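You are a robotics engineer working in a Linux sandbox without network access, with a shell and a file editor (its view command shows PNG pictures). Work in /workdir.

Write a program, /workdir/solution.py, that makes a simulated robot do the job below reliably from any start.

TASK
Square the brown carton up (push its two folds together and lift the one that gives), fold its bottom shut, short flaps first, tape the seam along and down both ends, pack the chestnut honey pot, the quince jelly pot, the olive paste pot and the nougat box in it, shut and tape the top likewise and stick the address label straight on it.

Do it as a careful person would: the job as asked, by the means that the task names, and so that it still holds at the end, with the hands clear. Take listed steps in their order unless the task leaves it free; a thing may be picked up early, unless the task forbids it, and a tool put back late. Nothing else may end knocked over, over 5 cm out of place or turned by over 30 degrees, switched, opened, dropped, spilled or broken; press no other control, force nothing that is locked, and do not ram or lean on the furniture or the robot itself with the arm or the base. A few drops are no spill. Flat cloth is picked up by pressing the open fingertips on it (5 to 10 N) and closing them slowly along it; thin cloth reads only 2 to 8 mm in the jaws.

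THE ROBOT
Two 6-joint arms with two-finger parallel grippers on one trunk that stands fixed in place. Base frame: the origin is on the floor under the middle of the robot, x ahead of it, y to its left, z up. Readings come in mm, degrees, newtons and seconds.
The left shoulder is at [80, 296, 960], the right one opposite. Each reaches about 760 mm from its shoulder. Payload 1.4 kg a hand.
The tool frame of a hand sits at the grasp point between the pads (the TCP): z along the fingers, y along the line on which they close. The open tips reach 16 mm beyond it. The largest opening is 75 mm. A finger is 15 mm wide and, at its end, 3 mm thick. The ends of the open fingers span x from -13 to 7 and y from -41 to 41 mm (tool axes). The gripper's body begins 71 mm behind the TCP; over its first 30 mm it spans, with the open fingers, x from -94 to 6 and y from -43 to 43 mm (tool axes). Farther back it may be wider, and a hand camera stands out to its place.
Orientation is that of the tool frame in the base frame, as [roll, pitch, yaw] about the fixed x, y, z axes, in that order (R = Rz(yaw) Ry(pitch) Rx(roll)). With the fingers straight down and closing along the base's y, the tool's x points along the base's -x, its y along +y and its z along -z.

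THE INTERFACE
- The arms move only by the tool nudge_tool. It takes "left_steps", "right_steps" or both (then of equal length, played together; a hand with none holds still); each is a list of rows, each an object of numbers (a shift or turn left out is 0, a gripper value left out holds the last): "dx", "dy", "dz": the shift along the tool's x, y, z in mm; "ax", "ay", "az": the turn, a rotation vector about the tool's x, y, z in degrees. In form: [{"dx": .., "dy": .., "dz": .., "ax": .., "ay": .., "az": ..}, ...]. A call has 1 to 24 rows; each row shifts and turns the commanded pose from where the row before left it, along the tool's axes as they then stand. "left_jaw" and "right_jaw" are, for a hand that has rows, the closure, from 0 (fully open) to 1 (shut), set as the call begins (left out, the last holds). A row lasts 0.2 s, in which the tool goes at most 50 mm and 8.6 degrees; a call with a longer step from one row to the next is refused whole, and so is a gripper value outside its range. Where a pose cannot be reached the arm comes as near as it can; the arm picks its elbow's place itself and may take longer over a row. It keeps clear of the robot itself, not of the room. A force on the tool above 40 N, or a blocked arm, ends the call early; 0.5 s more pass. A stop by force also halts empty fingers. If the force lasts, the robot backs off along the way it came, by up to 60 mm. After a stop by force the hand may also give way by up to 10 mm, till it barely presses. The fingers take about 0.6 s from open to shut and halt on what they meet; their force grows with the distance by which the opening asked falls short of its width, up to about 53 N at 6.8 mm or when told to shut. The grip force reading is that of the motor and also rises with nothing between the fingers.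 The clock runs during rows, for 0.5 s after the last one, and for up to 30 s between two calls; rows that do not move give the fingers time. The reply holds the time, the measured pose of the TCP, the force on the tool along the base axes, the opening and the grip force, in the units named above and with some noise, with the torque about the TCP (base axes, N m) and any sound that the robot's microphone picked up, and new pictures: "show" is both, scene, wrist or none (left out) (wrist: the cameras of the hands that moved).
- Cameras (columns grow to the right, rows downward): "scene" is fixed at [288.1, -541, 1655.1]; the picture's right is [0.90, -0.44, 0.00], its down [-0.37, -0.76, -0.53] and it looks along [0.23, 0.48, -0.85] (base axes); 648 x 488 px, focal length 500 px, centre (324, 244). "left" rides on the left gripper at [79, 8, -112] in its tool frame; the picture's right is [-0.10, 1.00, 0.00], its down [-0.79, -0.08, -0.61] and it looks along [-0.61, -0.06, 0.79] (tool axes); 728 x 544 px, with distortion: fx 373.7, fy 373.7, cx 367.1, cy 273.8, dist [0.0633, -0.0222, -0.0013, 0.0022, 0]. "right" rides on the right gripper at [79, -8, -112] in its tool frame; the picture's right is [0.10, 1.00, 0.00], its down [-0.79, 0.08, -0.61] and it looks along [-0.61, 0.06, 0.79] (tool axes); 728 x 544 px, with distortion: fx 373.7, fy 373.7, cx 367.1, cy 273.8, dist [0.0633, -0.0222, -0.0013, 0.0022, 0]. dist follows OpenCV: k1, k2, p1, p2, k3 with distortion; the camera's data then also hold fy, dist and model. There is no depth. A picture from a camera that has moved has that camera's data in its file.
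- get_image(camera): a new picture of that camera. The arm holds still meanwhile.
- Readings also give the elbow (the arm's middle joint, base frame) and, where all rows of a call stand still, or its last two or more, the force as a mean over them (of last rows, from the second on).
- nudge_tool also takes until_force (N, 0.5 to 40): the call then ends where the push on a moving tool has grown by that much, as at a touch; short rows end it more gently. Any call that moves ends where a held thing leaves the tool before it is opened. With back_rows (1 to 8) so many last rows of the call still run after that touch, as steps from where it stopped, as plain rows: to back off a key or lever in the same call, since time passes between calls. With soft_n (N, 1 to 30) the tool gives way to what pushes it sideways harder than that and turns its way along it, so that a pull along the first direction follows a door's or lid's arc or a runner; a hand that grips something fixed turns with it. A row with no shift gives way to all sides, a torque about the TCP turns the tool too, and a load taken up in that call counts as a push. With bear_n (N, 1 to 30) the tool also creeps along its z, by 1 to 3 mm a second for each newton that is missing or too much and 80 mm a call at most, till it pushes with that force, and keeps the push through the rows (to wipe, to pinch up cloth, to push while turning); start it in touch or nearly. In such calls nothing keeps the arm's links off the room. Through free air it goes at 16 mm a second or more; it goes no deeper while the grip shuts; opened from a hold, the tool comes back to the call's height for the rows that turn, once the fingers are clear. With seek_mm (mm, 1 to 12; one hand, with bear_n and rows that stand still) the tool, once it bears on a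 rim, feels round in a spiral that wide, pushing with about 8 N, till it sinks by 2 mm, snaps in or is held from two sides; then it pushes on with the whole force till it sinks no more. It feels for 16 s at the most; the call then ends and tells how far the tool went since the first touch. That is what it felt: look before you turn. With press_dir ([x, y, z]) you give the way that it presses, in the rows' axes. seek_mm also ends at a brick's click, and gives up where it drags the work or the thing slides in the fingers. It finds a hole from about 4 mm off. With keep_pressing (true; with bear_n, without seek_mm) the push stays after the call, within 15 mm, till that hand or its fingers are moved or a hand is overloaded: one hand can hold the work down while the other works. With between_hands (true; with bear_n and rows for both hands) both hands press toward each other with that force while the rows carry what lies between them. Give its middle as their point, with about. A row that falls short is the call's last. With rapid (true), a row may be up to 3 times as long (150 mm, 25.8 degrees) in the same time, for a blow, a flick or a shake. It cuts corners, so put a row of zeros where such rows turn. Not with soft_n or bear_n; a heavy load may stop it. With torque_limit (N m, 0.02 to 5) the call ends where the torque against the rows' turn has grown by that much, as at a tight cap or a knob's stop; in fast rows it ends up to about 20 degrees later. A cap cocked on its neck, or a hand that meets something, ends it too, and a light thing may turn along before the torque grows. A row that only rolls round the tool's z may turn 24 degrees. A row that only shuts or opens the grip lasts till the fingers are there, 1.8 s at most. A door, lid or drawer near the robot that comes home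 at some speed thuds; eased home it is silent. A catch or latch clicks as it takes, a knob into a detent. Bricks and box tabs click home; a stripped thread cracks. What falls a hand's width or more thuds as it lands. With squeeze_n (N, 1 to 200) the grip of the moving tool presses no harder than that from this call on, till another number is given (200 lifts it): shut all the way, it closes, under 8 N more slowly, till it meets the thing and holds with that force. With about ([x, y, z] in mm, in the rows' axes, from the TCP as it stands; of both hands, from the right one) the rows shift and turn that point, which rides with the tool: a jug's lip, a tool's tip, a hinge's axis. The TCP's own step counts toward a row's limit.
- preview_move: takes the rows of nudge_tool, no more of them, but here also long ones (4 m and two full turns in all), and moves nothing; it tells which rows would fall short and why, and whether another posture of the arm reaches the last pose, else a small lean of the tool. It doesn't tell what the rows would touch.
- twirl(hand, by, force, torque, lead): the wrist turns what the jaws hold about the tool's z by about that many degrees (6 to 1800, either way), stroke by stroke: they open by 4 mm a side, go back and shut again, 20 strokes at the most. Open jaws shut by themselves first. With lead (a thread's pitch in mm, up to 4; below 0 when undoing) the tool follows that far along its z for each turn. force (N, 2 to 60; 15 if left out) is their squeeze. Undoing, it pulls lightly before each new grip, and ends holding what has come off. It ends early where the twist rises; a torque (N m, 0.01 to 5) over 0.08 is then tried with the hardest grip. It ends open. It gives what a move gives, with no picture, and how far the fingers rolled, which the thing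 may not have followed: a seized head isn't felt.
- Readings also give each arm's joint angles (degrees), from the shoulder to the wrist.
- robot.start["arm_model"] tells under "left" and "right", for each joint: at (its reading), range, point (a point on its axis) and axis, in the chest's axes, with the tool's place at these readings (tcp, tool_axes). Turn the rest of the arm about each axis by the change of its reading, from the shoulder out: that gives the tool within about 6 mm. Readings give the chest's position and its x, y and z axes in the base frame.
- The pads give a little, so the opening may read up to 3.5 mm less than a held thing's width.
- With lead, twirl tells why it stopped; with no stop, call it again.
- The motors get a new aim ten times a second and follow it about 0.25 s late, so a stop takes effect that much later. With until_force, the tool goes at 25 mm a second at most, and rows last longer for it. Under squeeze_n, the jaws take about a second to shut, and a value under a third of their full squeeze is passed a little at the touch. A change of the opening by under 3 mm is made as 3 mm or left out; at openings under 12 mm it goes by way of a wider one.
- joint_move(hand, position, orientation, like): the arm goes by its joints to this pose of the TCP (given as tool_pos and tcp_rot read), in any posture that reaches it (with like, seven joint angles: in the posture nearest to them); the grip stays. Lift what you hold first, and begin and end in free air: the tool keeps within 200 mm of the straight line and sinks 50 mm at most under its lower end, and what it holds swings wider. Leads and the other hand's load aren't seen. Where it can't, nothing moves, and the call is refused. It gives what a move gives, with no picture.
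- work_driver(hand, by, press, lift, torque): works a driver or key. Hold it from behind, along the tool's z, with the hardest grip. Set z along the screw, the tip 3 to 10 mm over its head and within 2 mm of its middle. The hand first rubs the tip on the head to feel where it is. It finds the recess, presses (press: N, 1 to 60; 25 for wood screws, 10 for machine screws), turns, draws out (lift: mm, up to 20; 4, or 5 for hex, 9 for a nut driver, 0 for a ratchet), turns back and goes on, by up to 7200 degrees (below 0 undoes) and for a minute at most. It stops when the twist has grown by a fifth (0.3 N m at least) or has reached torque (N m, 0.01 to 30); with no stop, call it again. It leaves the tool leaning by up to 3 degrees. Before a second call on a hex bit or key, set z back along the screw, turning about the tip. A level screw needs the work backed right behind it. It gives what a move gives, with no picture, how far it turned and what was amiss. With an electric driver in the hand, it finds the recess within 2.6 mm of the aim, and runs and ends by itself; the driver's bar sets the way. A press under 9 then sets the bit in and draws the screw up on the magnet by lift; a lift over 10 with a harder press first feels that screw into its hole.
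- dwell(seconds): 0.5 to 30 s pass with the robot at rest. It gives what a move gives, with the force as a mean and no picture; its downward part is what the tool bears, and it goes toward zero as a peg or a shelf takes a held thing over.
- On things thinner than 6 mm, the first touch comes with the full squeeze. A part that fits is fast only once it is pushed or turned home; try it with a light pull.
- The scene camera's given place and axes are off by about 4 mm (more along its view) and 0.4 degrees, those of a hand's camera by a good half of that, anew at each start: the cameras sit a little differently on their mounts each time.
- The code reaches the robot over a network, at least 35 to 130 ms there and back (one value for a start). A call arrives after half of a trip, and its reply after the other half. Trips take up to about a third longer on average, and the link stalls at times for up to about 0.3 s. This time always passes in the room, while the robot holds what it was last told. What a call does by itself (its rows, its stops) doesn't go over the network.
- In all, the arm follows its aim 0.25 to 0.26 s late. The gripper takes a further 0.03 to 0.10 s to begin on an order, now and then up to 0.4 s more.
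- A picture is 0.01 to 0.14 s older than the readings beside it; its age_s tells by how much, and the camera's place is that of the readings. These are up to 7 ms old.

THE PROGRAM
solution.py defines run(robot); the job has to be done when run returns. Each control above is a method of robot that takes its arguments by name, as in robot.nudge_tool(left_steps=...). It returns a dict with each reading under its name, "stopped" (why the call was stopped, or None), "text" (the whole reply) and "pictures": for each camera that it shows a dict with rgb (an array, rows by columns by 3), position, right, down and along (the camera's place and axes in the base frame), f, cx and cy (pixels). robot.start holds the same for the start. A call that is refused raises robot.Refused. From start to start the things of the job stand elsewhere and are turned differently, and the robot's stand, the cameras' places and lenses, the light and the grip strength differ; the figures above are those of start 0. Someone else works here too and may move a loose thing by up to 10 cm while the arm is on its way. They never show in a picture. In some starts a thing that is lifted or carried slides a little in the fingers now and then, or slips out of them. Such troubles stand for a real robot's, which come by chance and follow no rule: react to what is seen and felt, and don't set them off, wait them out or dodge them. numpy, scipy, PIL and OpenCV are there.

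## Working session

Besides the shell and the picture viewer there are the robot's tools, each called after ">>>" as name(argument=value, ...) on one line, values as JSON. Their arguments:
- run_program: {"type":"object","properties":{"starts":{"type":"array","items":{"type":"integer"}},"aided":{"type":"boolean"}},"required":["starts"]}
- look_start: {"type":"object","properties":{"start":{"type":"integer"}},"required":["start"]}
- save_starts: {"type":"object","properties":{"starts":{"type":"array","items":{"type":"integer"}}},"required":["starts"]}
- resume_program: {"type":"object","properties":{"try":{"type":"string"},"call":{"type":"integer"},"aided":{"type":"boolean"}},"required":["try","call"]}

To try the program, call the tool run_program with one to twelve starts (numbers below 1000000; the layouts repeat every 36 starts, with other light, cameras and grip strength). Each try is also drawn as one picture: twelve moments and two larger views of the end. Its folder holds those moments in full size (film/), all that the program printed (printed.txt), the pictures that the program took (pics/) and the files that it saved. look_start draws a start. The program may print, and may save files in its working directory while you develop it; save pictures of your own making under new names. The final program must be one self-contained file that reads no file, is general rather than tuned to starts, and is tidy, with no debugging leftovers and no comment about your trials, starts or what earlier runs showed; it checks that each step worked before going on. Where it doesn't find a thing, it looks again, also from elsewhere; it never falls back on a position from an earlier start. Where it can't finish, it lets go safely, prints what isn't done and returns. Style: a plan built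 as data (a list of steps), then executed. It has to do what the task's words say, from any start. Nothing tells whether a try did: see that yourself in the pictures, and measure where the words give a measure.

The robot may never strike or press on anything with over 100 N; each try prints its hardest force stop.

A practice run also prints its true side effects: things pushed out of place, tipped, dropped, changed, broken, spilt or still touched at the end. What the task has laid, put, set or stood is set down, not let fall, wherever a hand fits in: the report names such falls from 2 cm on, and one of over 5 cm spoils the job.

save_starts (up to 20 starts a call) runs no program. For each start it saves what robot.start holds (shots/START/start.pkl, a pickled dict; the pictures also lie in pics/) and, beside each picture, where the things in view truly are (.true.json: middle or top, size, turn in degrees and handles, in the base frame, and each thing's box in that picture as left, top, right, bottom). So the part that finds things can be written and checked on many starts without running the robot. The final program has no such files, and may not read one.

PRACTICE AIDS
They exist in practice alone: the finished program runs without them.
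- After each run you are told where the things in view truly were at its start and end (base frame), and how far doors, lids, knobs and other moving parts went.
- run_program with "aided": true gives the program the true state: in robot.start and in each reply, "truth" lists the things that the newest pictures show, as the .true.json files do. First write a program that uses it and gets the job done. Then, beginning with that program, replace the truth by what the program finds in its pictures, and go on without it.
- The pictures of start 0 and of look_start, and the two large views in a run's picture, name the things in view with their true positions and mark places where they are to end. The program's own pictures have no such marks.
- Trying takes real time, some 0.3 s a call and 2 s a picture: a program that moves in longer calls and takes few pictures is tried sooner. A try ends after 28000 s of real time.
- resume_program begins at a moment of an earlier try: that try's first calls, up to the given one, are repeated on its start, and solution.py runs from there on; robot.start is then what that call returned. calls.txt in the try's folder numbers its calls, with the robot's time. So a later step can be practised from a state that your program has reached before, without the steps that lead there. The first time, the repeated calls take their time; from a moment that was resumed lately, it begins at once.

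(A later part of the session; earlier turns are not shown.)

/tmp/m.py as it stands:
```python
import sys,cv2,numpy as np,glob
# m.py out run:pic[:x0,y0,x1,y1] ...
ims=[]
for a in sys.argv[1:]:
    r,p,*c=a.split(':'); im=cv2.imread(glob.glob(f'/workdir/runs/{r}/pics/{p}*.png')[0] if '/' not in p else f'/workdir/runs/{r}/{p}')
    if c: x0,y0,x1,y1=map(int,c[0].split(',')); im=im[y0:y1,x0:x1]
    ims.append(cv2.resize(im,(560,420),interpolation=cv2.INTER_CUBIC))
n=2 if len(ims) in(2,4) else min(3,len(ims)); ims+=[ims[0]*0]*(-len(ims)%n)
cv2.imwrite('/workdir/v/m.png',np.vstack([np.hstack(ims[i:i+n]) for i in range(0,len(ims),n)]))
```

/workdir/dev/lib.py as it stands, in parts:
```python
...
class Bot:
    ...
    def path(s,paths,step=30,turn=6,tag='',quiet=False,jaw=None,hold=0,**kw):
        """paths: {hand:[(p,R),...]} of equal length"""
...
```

View /workdir/v/m404.png

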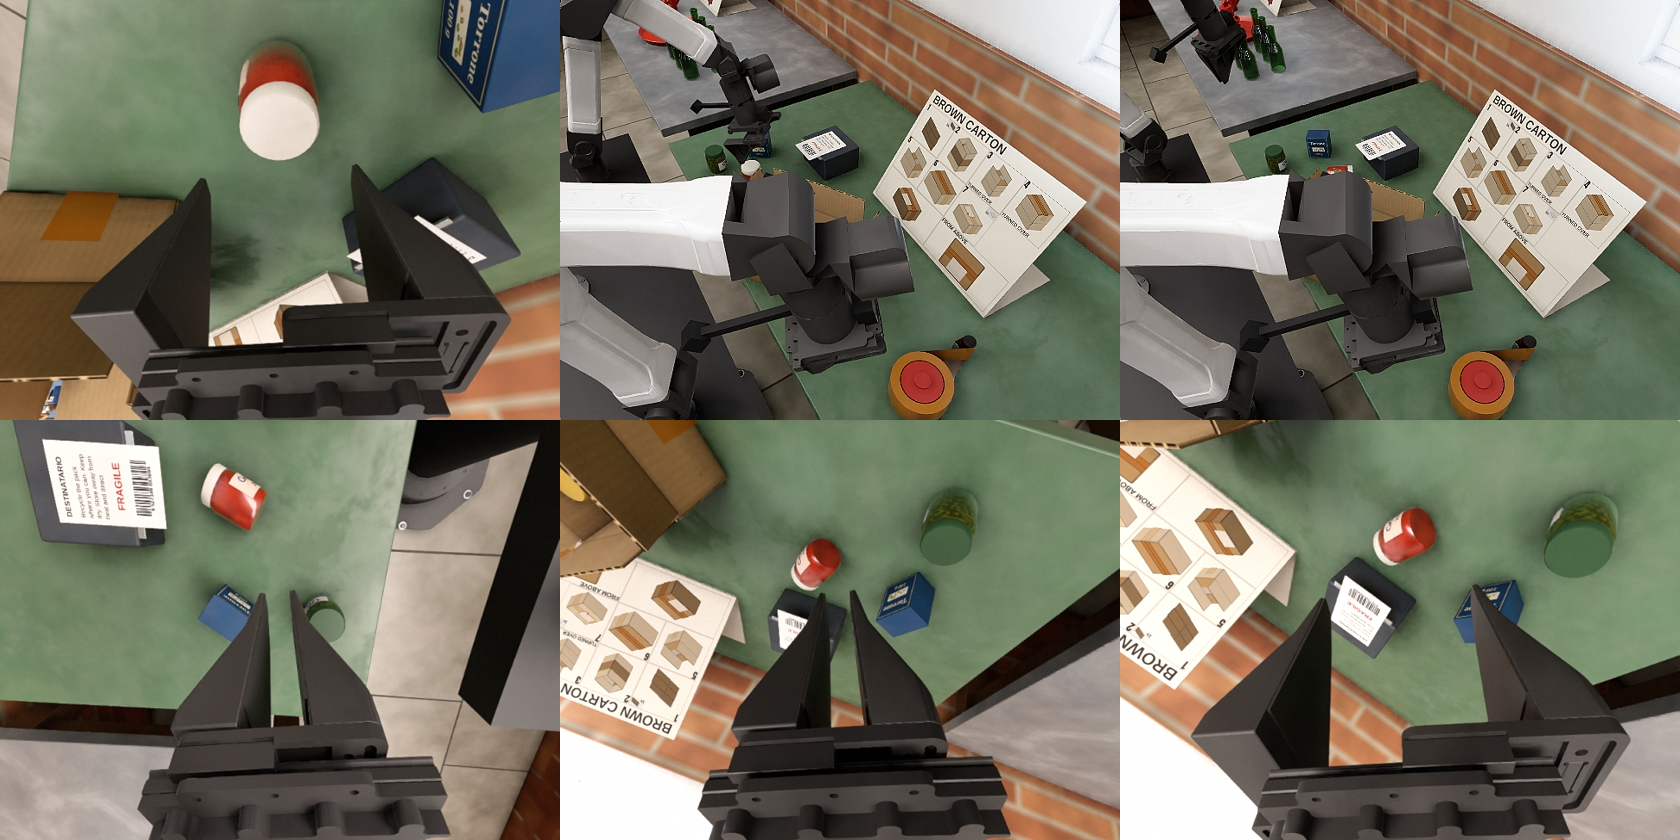

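View /workdir/v/m.png

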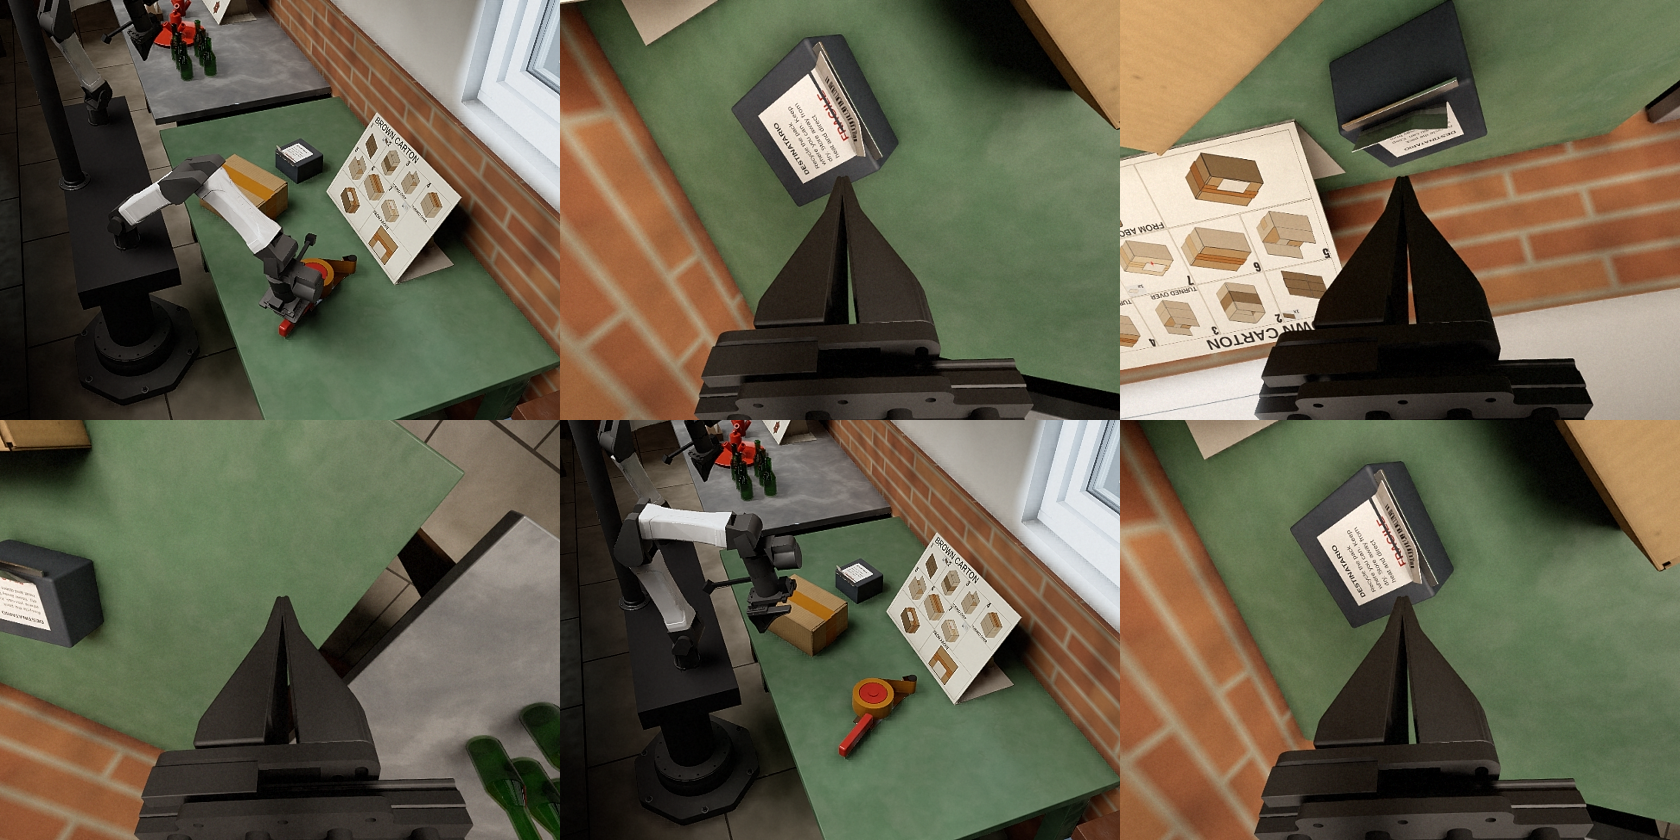

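```bash
cd /workdir; python - <<'E'
import glob,cv2,numpy as np,os
P=sorted((int(os.path.basename(f).split('_')[0]),f) for f in glob.glob('runs/120_start405/pics/*scene.png'))
ims=[]
for n,f in P[:48]:
    im=cv2.resize(cv2.imread(f)[110:290,190:400],(210,180)); cv2.putText(im,str(n),(2,16),0,.6,(0,255,255),2); ims.append(im)
ims+=[ims[0]*0]*(-len(ims)%8)
cv2.imwrite('v/m.png',np.vstack([np.hstack(ims[i:i+8]) for i in range(0,len(ims),8)])); print(len(P))
E
```

```text
46
```

View /workdir/v/m.png

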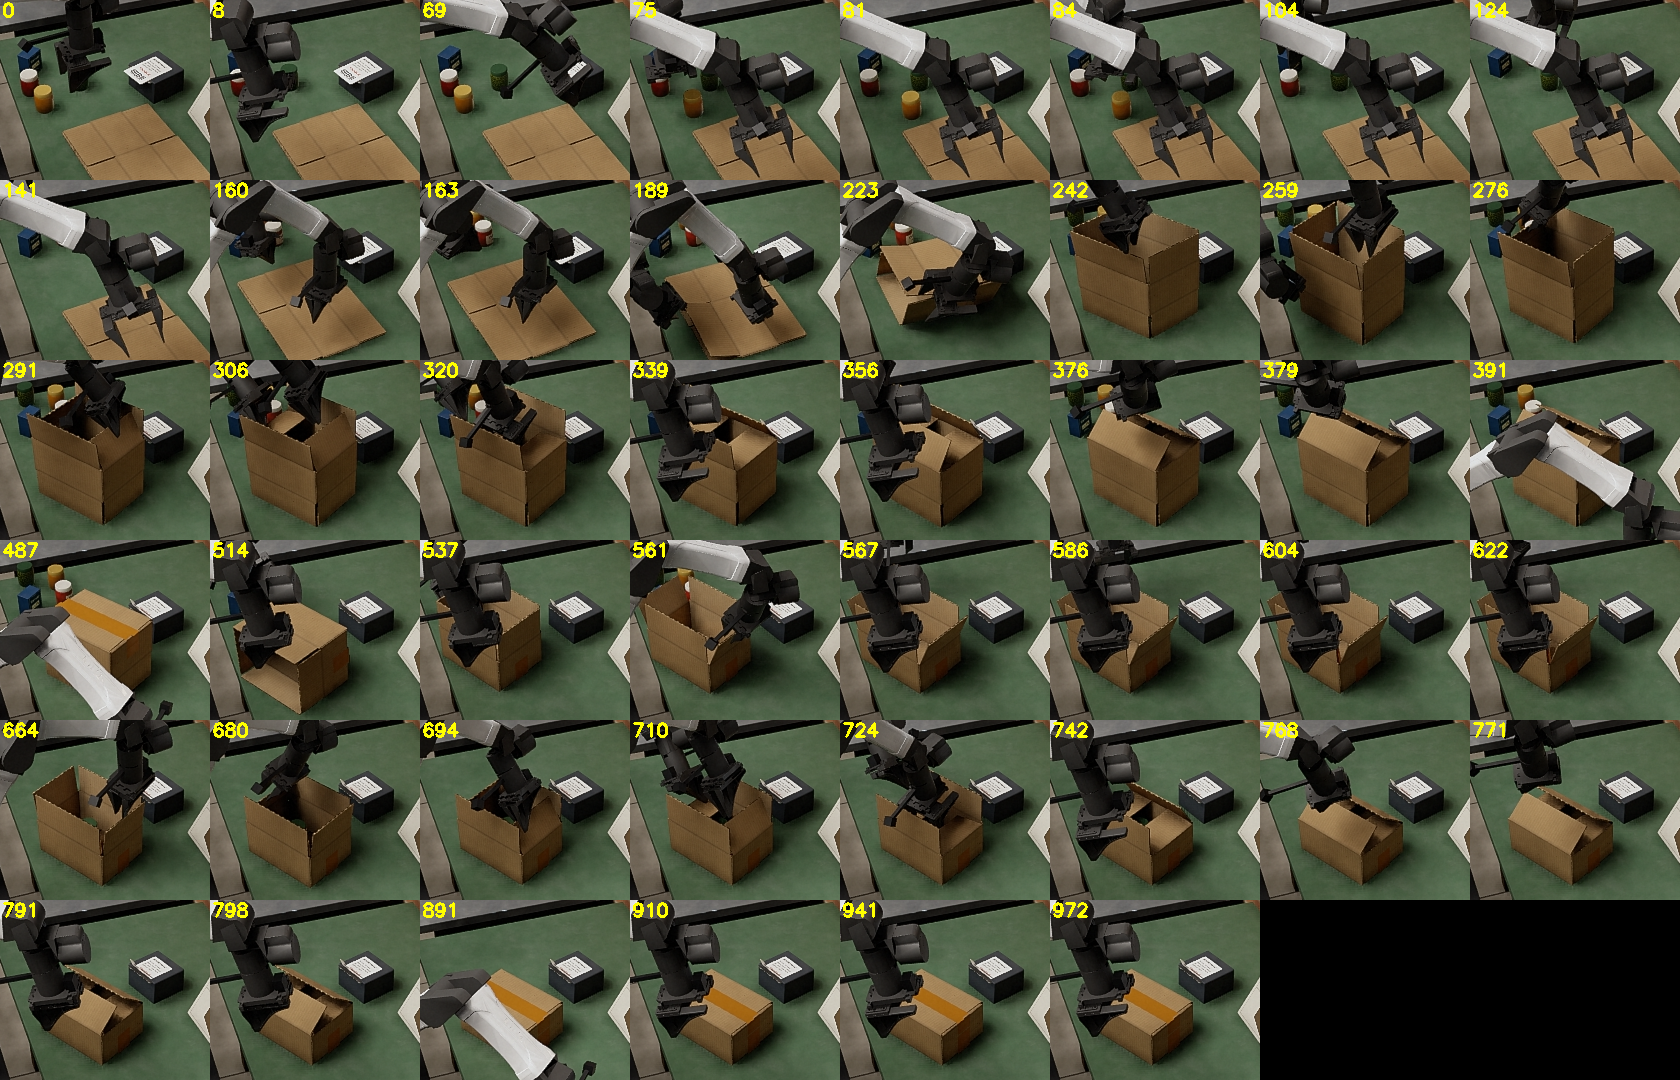

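```bash
cd /workdir; r=120_start405; ls runs/$r/pics/*.png | sed 's/.*\///; s/.png//' | sort -n | awk -F_ '$1>480 && $1<570' | tr '\n' ' '; python /tmp/m.py $r:487_scene:230,130,410,265 $r:514_scene:230,130,410,265 $r:537_scene:230,130,410,265 $r:489_right $r:516_right $r:539_right; cat src/d_carton.py | sed -n 1,140p
```

```text
487_scene 489_right 491_left 494_right 514_scene 516_right 537_scene 539_right 561_scene 563_right 566_left 567_scene 

# ---------------------------------------------------------------- the carton

LENGTH, WIDTH, CARD, FLAP = 220.0, 160.0, 3.5, 81.0
HINGE = (50.5, 47.0, 50.5, 47.0)
FRONT, LEFT_END, BACK, RIGHT_END = range(4)
BOTTOM, TOP = 0, 1
FLAT, KEPT = 2.0, 0.55


class Carton:
    """Own axes: x to its left end, y from front wall to back wall, z to its top, from the tube's middle.

    spot: x, y and yaw on the table. Lying on its front wall, its top points the way of the yaw, and from
    there it is tipped about its long axis: by 90 it stands on its head, by -90 upright. opened is the
    angle between front wall and left end. flaps[BOTTOM or TOP][wall] is 90 when shut.
    """

    def __init__(self, spot, opened=FLAT, tipped=0.0, flaps=np.zeros((2, 4)), lift=0.0):
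        self.spot, self.opened, self.tipped, self.lift = np.array(spot, float), opened, tipped, lift
        self.flaps = np.array(flaps, float)
        end = HINGE[FRONT] + (FLAP if sin(tipped) > 0 else CARD / 2)
        height = abs(cos(tipped)) * (CARD + sin(opened) * WIDTH / 2) + abs(sin(tipped)) * end
        self.frame = (flat_pose(*spot, TABLE + height + lift) @ pose(rotation=spin(1, tipped) @ axes(X, Y))
                      @ pose(-cos(opened) * WIDTH / 2 * X))
        self.ahead, self.left = spin(2, spot[2]).T[:2]
        self.upper_end = TOP if tipped < 0 else BOTTOM

    def changed(self, **changes):
        return Carton(**{key: getattr(self, key) for key in ('spot', 'opened', 'tipped', 'flaps', 'lift')} | changes)

    def moved(self, move):
        return self.changed(spot=np.r_[place(move, np.r_[self.spot[:2], 0])[:2], self.spot[2] + yaw_of(move[:3, 0])])

    def placed(self, middle, wall, direction):
        """The carton with its middle at a place, and a wall facing a direction."""
        here = self.frame[:3, 3] * (1, 1, 0)
        return self.moved(flat_pose(*middle, yaw_of(direction) - yaw_of(self.outward(wall)), 0) @ pose(-here))

    def opened_to(self, angle, keep):
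        """The carton at another angle, with one wall left where it is."""
        was, spot = self.boxes()[keep].frame, self.spot.copy()
        spot[2] += wrap(yaw_of(was[:3, 0]) - yaw_of(self.changed(opened=angle).boxes()[keep].frame[:3, 0]))
        spot[:2] += (was - self.changed(opened=angle, spot=spot).boxes()[keep].frame)[:2, 3]
        return self.changed(opened=angle, spot=spot)

    def folded(self, end, angles):
        """The carton with the flaps of some walls at other angles."""
        flaps = self.flaps.copy()
        flaps[end, list(angles)] = list(angles.values())
        return self.changed(flaps=flaps)

    def let_go_at(self, state):
        """How the carton comes to rest if it is taken to a state and let go there."""
        return state.changed(flaps=self.flaps + KEPT * (state.flaps - self.flaps), lift=0, tipped=90 * round(state.tipped / 90))

    def on_flap(self, end, wall, out, along=0.0):
        """A point on a flap's outer face, so far out from its hinge and along it from the middle; and the normal."""
        frame, outer = self.flap(end, wall).frame, -1 if end == TOP else 1
        return place(frame, [along, outer * CARD / 2, out - FLAP / 2]), outer * frame[:3, 1]

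    def outward(self, wall):
        folds = self.folds()
        return self.frame[:3, :3] @ unit(np.cross(folds[(wall + 1) % 4] - folds[wall], Z))

    def wall_toward(self, direction, walls=(LEFT_END, RIGHT_END)):
        return max(walls, key=lambda wall: self.outward(wall) @ direction)

    def folds(self):
        side = vec(-cos(self.opened), sin(self.opened), 0) * WIDTH
        front = np.array([-X, X]) * LENGTH / 2
        return np.vstack([front, front[::-1] + side]) - side / 2

    def boxes(self):
        """Four walls, four bottom flaps, four top flaps."""
        folds, walls, flaps = self.folds(), [], ([], [])
        for k in range(4):
            a, b = folds[k], folds[(k + 1) % 4]
            along = unit(b - a)
            out = np.cross(along, Z)
            middle = (a + b) / 2 + out * CARD / 2
            walls.append(Box(self.frame @ pose(middle, axes(Z, along)), (norm(b - a), CARD, 2 * HINGE[k])))
            for end, up in ((BOTTOM, -Z), (TOP, Z)):
                reach = up * cos(self.flaps[end, k]) - out * sin(self.flaps[end, k])
                frame = pose(middle + up * HINGE[k] + reach * FLAP / 2, axes(reach, along))
                flaps[end].append(Box(self.frame @ frame, (norm(b - a) - 6, CARD, FLAP)))
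        return walls + flaps[BOTTOM] + flaps[TOP]

    def balls(self, frame):
        """Balls along the tube's edges and across its walls, in the axes of a frame."""
        folds = self.folds()
        ring = np.vstack([np.linspace(a, b, 4, endpoint=False) for a, b in zip(folds, np.roll(folds, -1, 0))])
        ends = HINGE[FRONT] - 6 + FLAP * cos(self.flaps.min(1))
        middles = np.vstack([ring + z * Z for z in np.linspace(-ends[BOTTOM], ends[TOP], 5)])
        return np.c_[place(inverse(frame) @ self.frame, middles), np.full(len(middles), 14)]

    def rim(self):
        """Points a little inside the edges of walls and flaps."""
        return np.vstack([place(box.frame, [(x, 0, z) for x in (-1, 0, 1) for z in (-1, 1)] * (box.half - 4))
                          for box in self.boxes()])

    def flap(self, end, wall):
        return self.boxes()[4 + 4 * end + wall]

    def parts(self):
        return [box.corners() for box in self.boxes()]


def likeliest_place(views, carton, reach, turns):
    """The carton shifted and turned to where its outline has the most card inside and the least outside."""
    (shifts, far), middle, best = table_moves(0 * Z, reach, 10), carton.frame[:3, 3], (-np.inf, carton)
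    for angle in turns:
        turned = carton.moved(pose(middle, spin(2, angle)) @ pose(-middle))
        parts, shown, seen = turned.parts(), 0.0, 10.0
        for view in views:
            a, b, share, _, normals = rim_samples(view, view.frame, parts, 0 * view.hidden, 24)
            rim = np.vstack(parts)[a] * (1 - share) + np.vstack(parts)[b] * share + shifts[:, None, :3, 3]
            inside, outside = (rim + out * normals @ view.frame[:3, :2].T for out in (-10, 10))
            both = view.sees(inside) & view.sees(outside)
            shown += ((view.sample('taped card', inside) - view.sample('taped card', outside)) * both).sum(1)
            seen += both.sum(1)
        score = shown / seen - (far + 2 * abs(angle)) / 2500
        if score.max() > best[0]:
            best = score.max(), turned.moved(shifts[score.argmax()])
    return best[1]


def swing_flaps(carton, end, walls, fit):
    """The carton with these flaps swung to where it covers the most card and the least else in a fit's pictures."""
    gains = [(view.like('taped card') - view.like('table') - view.like('white')) * (hidden['taped card'] == 0)
             * (norm(view.frame[:3, 3] - carton.frame[:3, 3]) / view.focal[0]) ** 2
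             for view, hidden in zip(fit.views, fit.hidden)]
    frames = [fit.frame(index) for index in range(len(gains))]
    for wall in walls:
        index, was = 4 + 4 * end + wall, carton.flaps[end, wall]
        angles = np.r_[was, np.arange(-42, 90, 6)]
        score, parts = -25 * np.abs(angles - was), carton.parts()
        flaps = [carton.folded(end, {wall: angle}).parts()[index] for angle in angles]
        for view, frame, gain in zip(fit.views, frames, gains):
```

View /workdir/v/m.png

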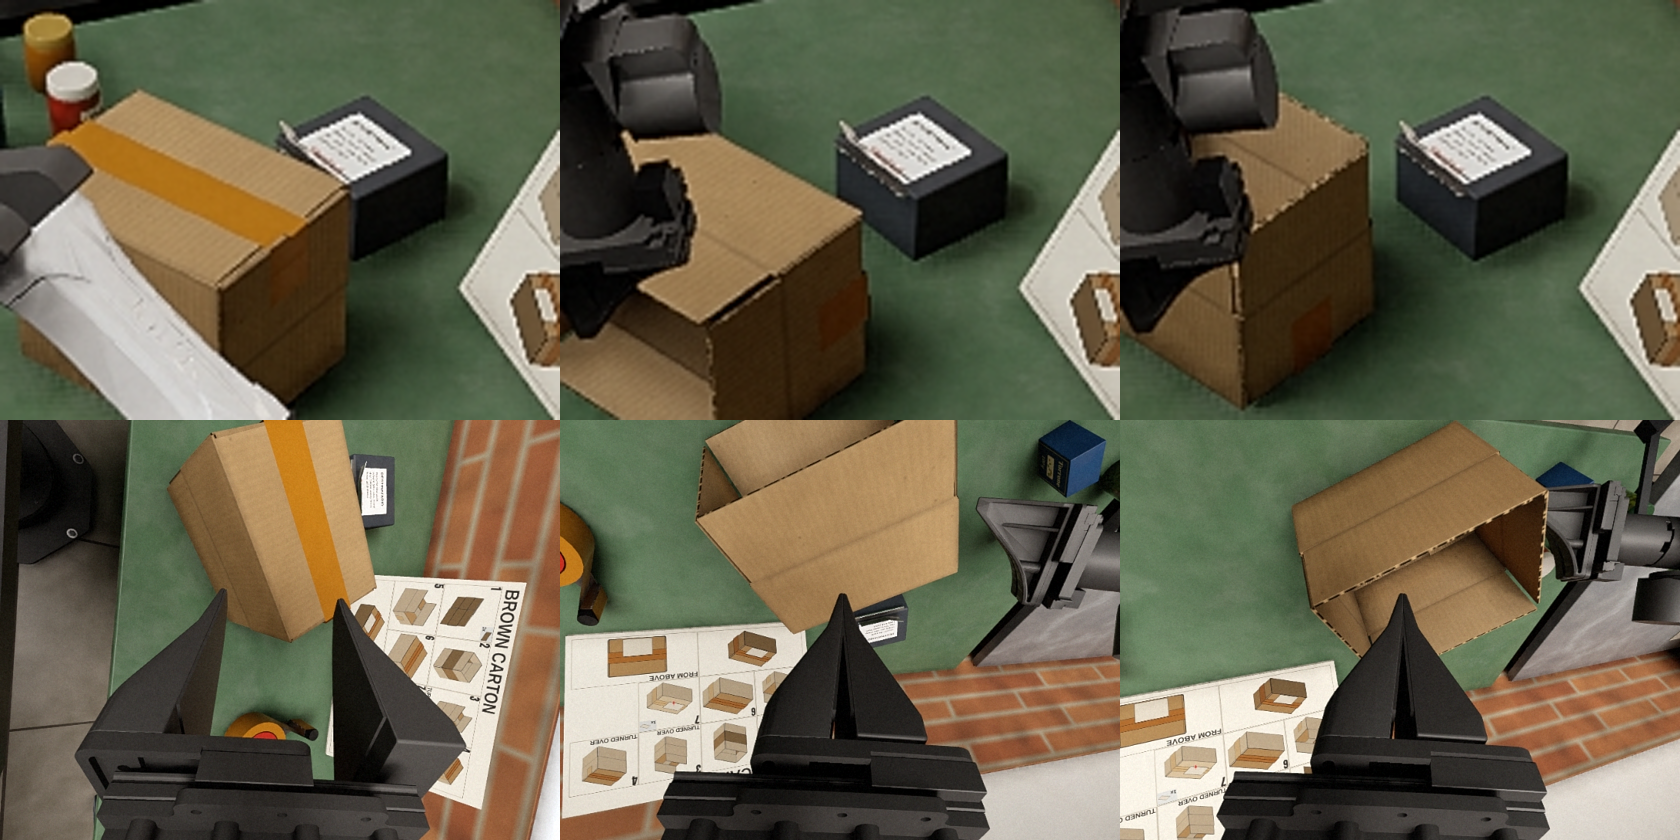

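```bash
cd /workdir; r=120_start405; ls runs/$r/pics/*.png | sed 's/.*\///; s/.png//' | sort -n | awk -F_ '$1>150 && $1<300' | tr '\n' ' '; c=230,130,410,265; python /tmp/m.py $r:163_scene:$c $r:223_scene:$c $r:225_right $r:242_scene:$c $r:244_right $r:259_scene:$c $r:261_right $r:276_scene:$c $r:376_scene:$c
```

```text
160_scene 162_left 163_scene 165_left 189_scene 191_right 223_scene 225_right 242_scene 244_right 259_scene 261_right 276_scene 278_right 291_scene 293_left 
```

View /workdir/v/m.png

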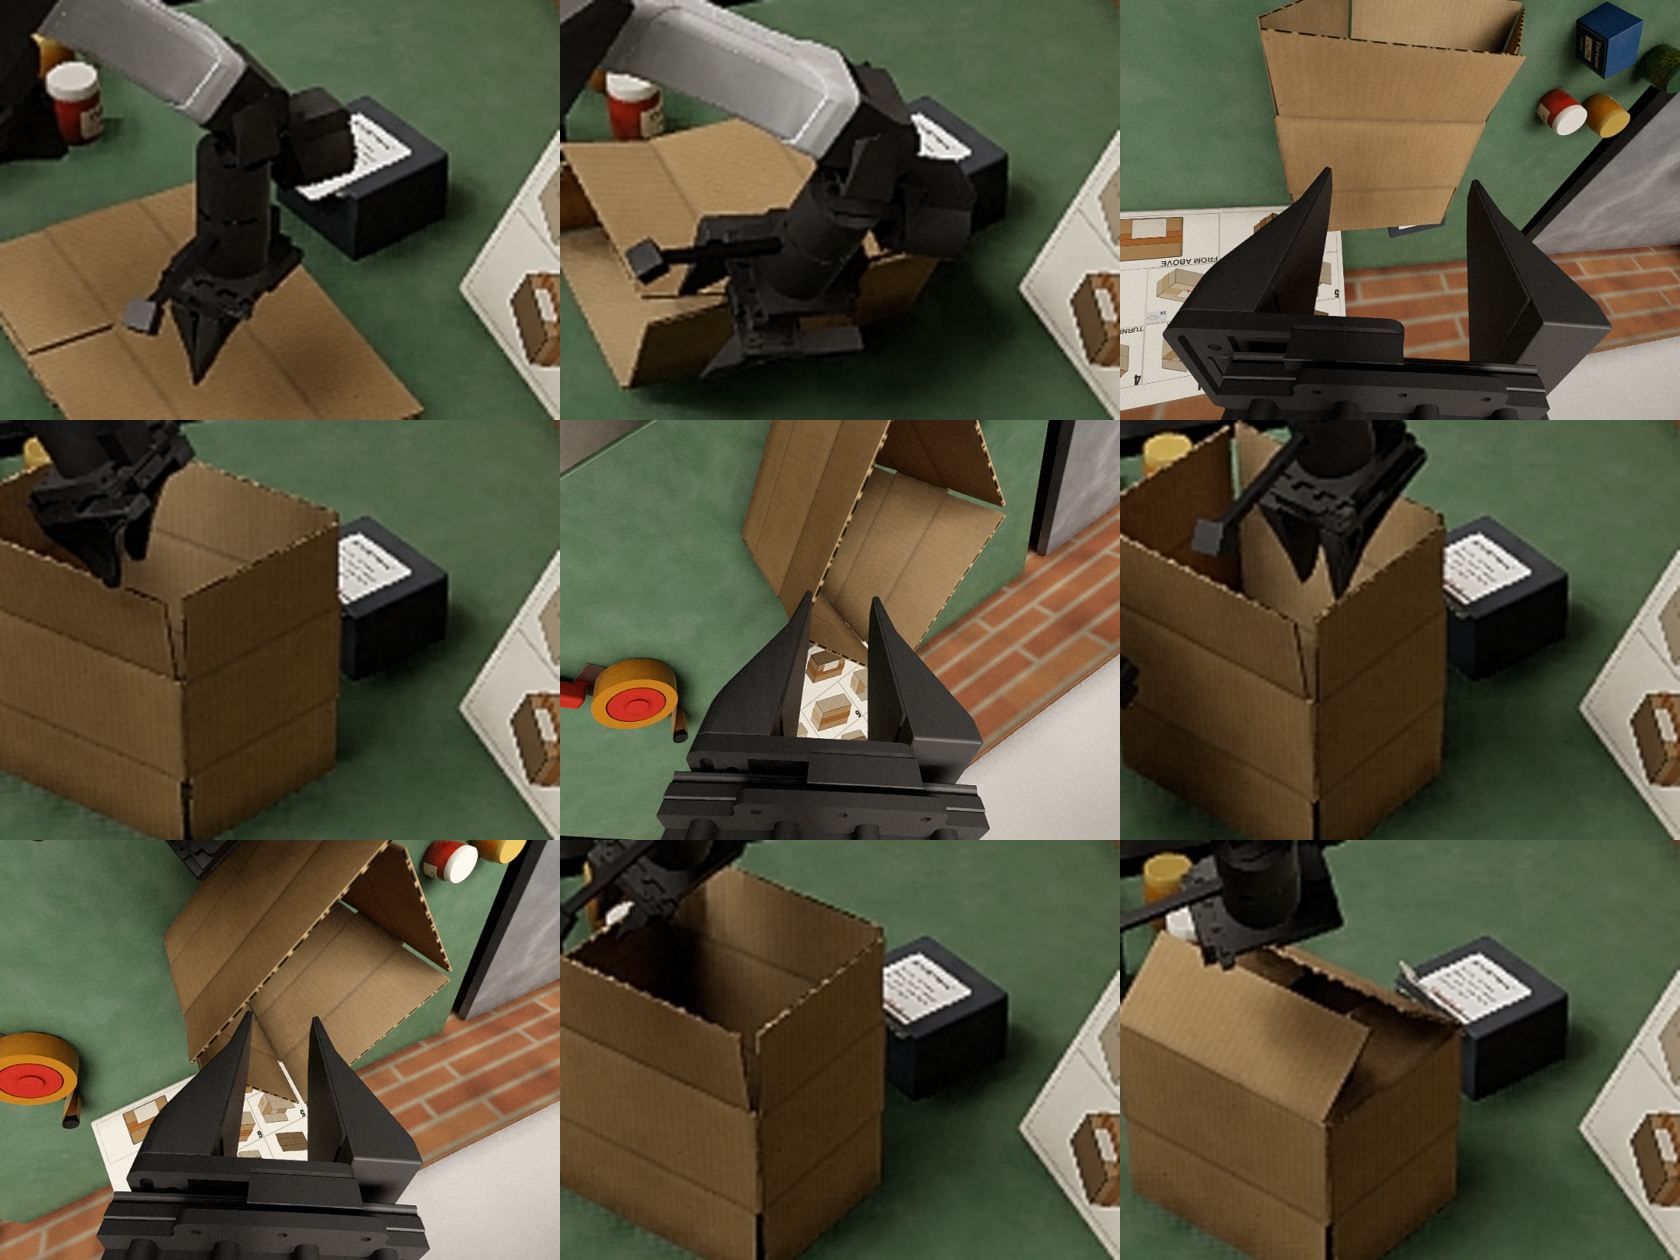

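```bash
cd /workdir; cat dev/dv.py | head -80; sed -n 30,80p dev/sim.py; r=120_start405; c=170,110,450,320; python /tmp/m.py $r:163_scene:$c $r:165_left $r:189_scene:$c $r:191_right $r:223_scene:$c $r:162_left; grep -n "get_image" runs/$r/calls.txt | sed -n '45,70p' | cut -d: -f2 | tr '\n' ';'
```

```text
"""development harness: checkpoints, logging"""
import sys, pickle, os, time, traceback, gzip
sys.path.insert(0,'/workdir/dev')
from main import *
import main
np.set_printoptions(precision=1,suppress=True,linewidth=220)
class Proxy:
    def __init__(s,r,n=0): s._r=r; s.n=n; s.start=r.start; s.Refused=r.Refused; s.truth={}; s.t=0; s.fresh={}
    def __getattr__(s,k):
        f=getattr(s._r,k)
        def g(**kw):
            r=f(**kw); s.n+=1; s.t=r.get('t',s.t)
            if r.get('truth'): s.fresh={t['name']:t for t in r['truth']}; s.truth.update(s.fresh)
            if r.get('stopped'): print(f'  STOP#{s.n}',r['stopped'][:110])
            for l in r.get('text','').split('\n'):
                if not l.startswith(('heard: rip','left_','right_','t:','chest','left joints','right joints','stopped','taken','force stops','stops so')) and l.strip() and 'stops so far' not in l: print(f'  #{s.n}',l[:150])
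            return r
        return g
def state(job,tag='',cams=('scene',),gun=False,names=()):
    rb=job.rig.robot; T={}; vs=[]
    for c in cams: vs.append(job.rig.picture(c)); T.update(rb.fresh)
    o=f'{tag} #{rb.n} |'
    for n,t in sorted(T.items(),key=lambda k:(k[0].split()[-2:],k[0])):
        if n=='brown carton': o+=f" C{[int(v) for v in t['centre']]} y{t['yaw']:.0f} t{t['tilt']}"
        elif 'flap' in n or 'wall' in n:
            if n.endswith(('right wall','back wall')) and 'brown carton left wall' in T: continue
            o+=' '+''.join(w[0] for w in n.split()[2:]).replace('bf','B').replace('tf','T')+f"{t['now']:.0f}"
        elif ('gun' in n and gun) or ('tape' in n and 'gun' not in n) or any(k in n for k in names): o+=f" {n[:10]}{t.get('centre')} y{t.get('yaw')} t{t.get('tilt')}"
    print(o); return vs
def rep(job,h,tag=''):
    a=job.rig[h]; e=change_between(a.tool,a.goal)
    print(f'{tag} {h[0]} p{a.tool[:3,3]} lag{e[:3]} {e[3:]} F{a.force} w{a.width} q{a.q.round().astype(int)}')
def save(job,name):
    rb=job.rig.robot; job.rig.robot=None; keep={k:job.__dict__.pop(k) for k in ('views','fit') if k in job.__dict__}
    pickle.dump((job,rb.n,rb.truth),open(f'ck_{name}.pkl','wb')); job.rig.robot=rb; job.__dict__.update(keep); print(f'== {name} call {rb.n} t{rb.t}')
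def restore(robot,run,name):
    job,n,truth=pickle.load(open(f'/workdir/runs/{run}/ck_{name}.pkl','rb')); job.rig.robot=Proxy(robot,n); job.rig.robot.truth=truth
    for a in job.rig.arms.values(): a.__dict__.setdefault('aim_known',True)
    job.__dict__.setdefault('gun',None); job.__dict__.setdefault('gun_hold',GUN_HOLD); job.rig.__dict__.setdefault('heard',[]); c=job.carton
    if c is not None and 'tipped' not in c.__dict__: job.keep(Carton(np.r_[place(c.frame,c.folds()[:2].mean(0))[:2],yaw_of(c.frame[:3,2])],c.opened))
    return job
def begin(robot):
    rb=Proxy(robot); rb.truth={t['name']:t for t in robot.start.get('truth',[])}; return Job(rb)
def dump(obj,name):
    for v in obj.get('views',[]): v.likeness={}; v.colours=v.colours.astype(np.float16)
    pickle.dump(obj,open(name,'wb'))
    for v in obj.get('views',[]): v.colours=v.colours.astype(np.float32)
def undump(name):
    obj=pickle.load(open(name,'rb'))
    for v in obj.get('views',[]): v.colours=v.colours.astype(np.float32)
    return obj
def draw(view,parts=(),frame=None,col=(255,0,255),im=None,wire=False):
    if im is None:
        im=view.rgb[:,:,::-1].copy(); cv2.drawContours(im,cv2.findContours(view.hidden,1,1)[0],-1,(255,255,0),1)
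    if wire:
        for p in parts: cv2.polylines(im,[cv2.convexHull(np.clip(view.project(p,frame)*8,-2e5,2e5).astype(np.int32))],True,col,1,shift=3)
    elif len(parts): cv2.drawContours(im,cv2.findContours(view.outline(parts,frame),1,1)[0],-1,col,1)
    return im
def truth_things(job):
    T=job.rig.robot.truth; job.rig.things.pop('unknown',None)
    for n,t in T.items():
        if 'centre' in t and 'size' in t and 'carton' not in n and 'label' not in n.replace('label feeder','') and 'gun' not in n:
            job.rig.things[n]=[Box(flat_pose(*t['centre'][:2],t['yaw'],t['centre'][2]),t['size'])]
    print(list(job.rig.things))
def tip_pose(point,rotation): return pose(point-rotation@TIP,rotation)
def pad_pose(point,rotation,width,side): return pose(point-rotation@vec(-1,side*width/2,15),rotation)
def check(job,h,T,skip=('table','carton','other'),w=None):
    q,room=job.rig[h].reach(T); c=job.rig.clearance(h,q,skip=skip,width=w); print(h,q.round(),round(float(room)),round(float(c))); return room>0 and c>-3
def tilts(rig,n,z,spread,x=None):
    zz=unit(unit(z)+rig.random.normal(0,1,(n,3))*rig.random.uniform(0,spread,(n,1)))
    R=axes(zz,rig.random.normal(0,1,(n,3)) if x is None else np.broadcast_to(x,(n,3))+rig.random.normal(0,spread,(n,3)))
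    return R,np.degrees(np.arccos(np.clip(zz@unit(z),-1,1)))
def spot_of(job):
    x,y,yaw=job.carton.spot; F=flat_pose(x,y,yaw,0)
    return (lambda s,u,z: place(F,[u,110-s,z])),F[:3,0],F[:3,1]
def now(job,*names):
    T=job.rig.robot.truth; return [T.get('brown carton '+n,{}).get('now') for n in names]
def cs(job,tag=''):
    c=job.carton; print(f'{tag} fit {c.spot} o{c.opened:.0f} B{c.flaps[0].round().astype(int)} T{c.flaps[1].round().astype(int)}')
def sheet(job,views,name,parts=None,scale=.6,cols=3):
class F2:
    def __init__(s,shape,guess,*a,**k): s.values=np.array(guess,float); s.quality=1; s.matched=100; s.doubt=s.values*0; s.values[:3]+=RNG[0].normal(0,(7,7,2.5) if len(guess)==12 else (3,3,.7) if len(guess)==3 else 0)*NOISE
NOISE=float(os.environ.get('NOISE',1)); RNG=[None]
def patch(fake):
    dv.Fit=main.Fit=F2; main.GIVE*=0; main.STICK*=0
    main.Rig.feel=lambda *a:7.0; main.unevenness=lambda *a:0.0; main.Job.gun_in_hand=lambda s,v,g,sp:pose(rotation=spin(1,RNG[0].uniform(-8,8)*(sp[4]>1)))@g; main.swing_flaps=lambda c,*a:c; main.likeliest_place=lambda v,c,*a:c
    main.match=lambda views,marks,frames:np.ones(len(frames))
    def pic(s,c): fake.pics+=1; return Blank()
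    main.Rig.picture=pic
    main.spot_gun=lambda *a:(1,fake.job.gun if fake.job.gun is not None else fake.world['gun'])
    main.spot_label=lambda *a:fake.world['label']; main.spot_leaflet=lambda *a:fake.world['leaflet']
    main.spot_good=lambda n,*a:fake.job.rig.things[n][0] if n in fake.job.rig.things else good_at(n,*fake.world['goods'][n])
    main.HOOK=lambda *a:None
    main.spot_flat_carton=lambda v:fake.job.carton.spot
    main.table_edge=lambda v,o,*a:-fake.world['front'] if o[0] else fake.world['side']
    if os.path.exists('/workdir/dev/simx.py'): exec(open('/workdir/dev/simx.py').read(),dict(globals(),fake=fake))
def make(s):
    RNG[0]=np.random.default_rng(s)
    fake=Fake(pickle.load(open(f'/workdir/shots/{s%36}/start.pkl','rb'))); fake.world=WORLDS[s%36]; patch(fake); job=fake.job=Job(fake); rig=job.rig; rig.random=np.random.default_rng(s)
    fake.T={h:rig[h].aim for h in HANDS}; fake.w={h:75 for h in HANDS}
    rig.things['unknown']=[block((170,1000),(-800,600),(TABLE,TABLE+85)),block((640,1000),(-600,200),(TABLE,1050))]
    for h in HANDS: rig[h].calibrate(rig.random.normal(0,1,17)*ARM_SPREAD*.7); rig.park(h)
    job.keep(Carton(fake.world['spot'])); job.views=[Blank()]; return job
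def one(s,plan=None,verbose=False):
    out=io.StringIO(); t=time.time(); msg='ok'
    with contextlib.redirect_stdout(sys.stdout if verbose else out):
        job=make(s); marks=[]
        for name,f,*a in (plan or PLAN[1:int(os.environ.get("UNTIL",99))]):
            print('>>',name,job.rig.robot.n,round(time.time()-t,1))
            try: job.attempt(f,*a)
            except Trouble as e:
                msg=f'{name}: {e} @'+'/'.join(x.name for x in traceback.extract_tb(e.__traceback__)[1:-1]); break
    open(f'/tmp/sim_{s}.txt','w').write(out.getvalue()); rb=job.rig.robot; st=''
    for l in out.getvalue().split('\n'):
        if l.startswith('>>'): st=[k for k,p in enumerate(PLAN) if p[0] in l][0]
        if l.startswith('RETRY'): msg+=f' |{st}:'+l[6:].replace('the ','').replace(' hand has no room at','').replace('  ',' ')
    return f"{s} {msg} [{rb.n}c {rb.rows}r {rb.pics}p {time.time()-t:.0f}s aside{out.getvalue().count('aside')} b{job.bench.astype(int)} p{job.packing.astype(int)}]"
if __name__=='__main__':
    S=[int(a) for a in sys.argv[1:]] or range(36)
    if len(S)==1: print(one(S[0],verbose=True))
    else:
        with mp.Pool(2) as p:
            for r in p.imap(one,S): print(r,flush=True)
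163 270.7 s get_image;192 330.9 s get_image;194 333.7 s get_image;209 372.7 s get_image;211 375.7 s get_image;225 414.2 s get_image;227 416.9 s get_image;241 450.8 s get_image;243 453.6 s get_image;255 477.3 s get_image;257 481.1 s get_image;270 497.4 s get_image;272 499.7 s get_image;284 515.1 s get_image;286 517.2 s get_image;302 553.4 s get_image;304 557.4 s get_image;318 588.5 s get_image;320 592.5 s get_image;337 628.4 s get_image;339 630.6 s get_image;340 632.1 s get_image;342 636.1 s get_image;352 656.5 s get_image;354 658.7 s get_image;356 661.7 s get_image;
```

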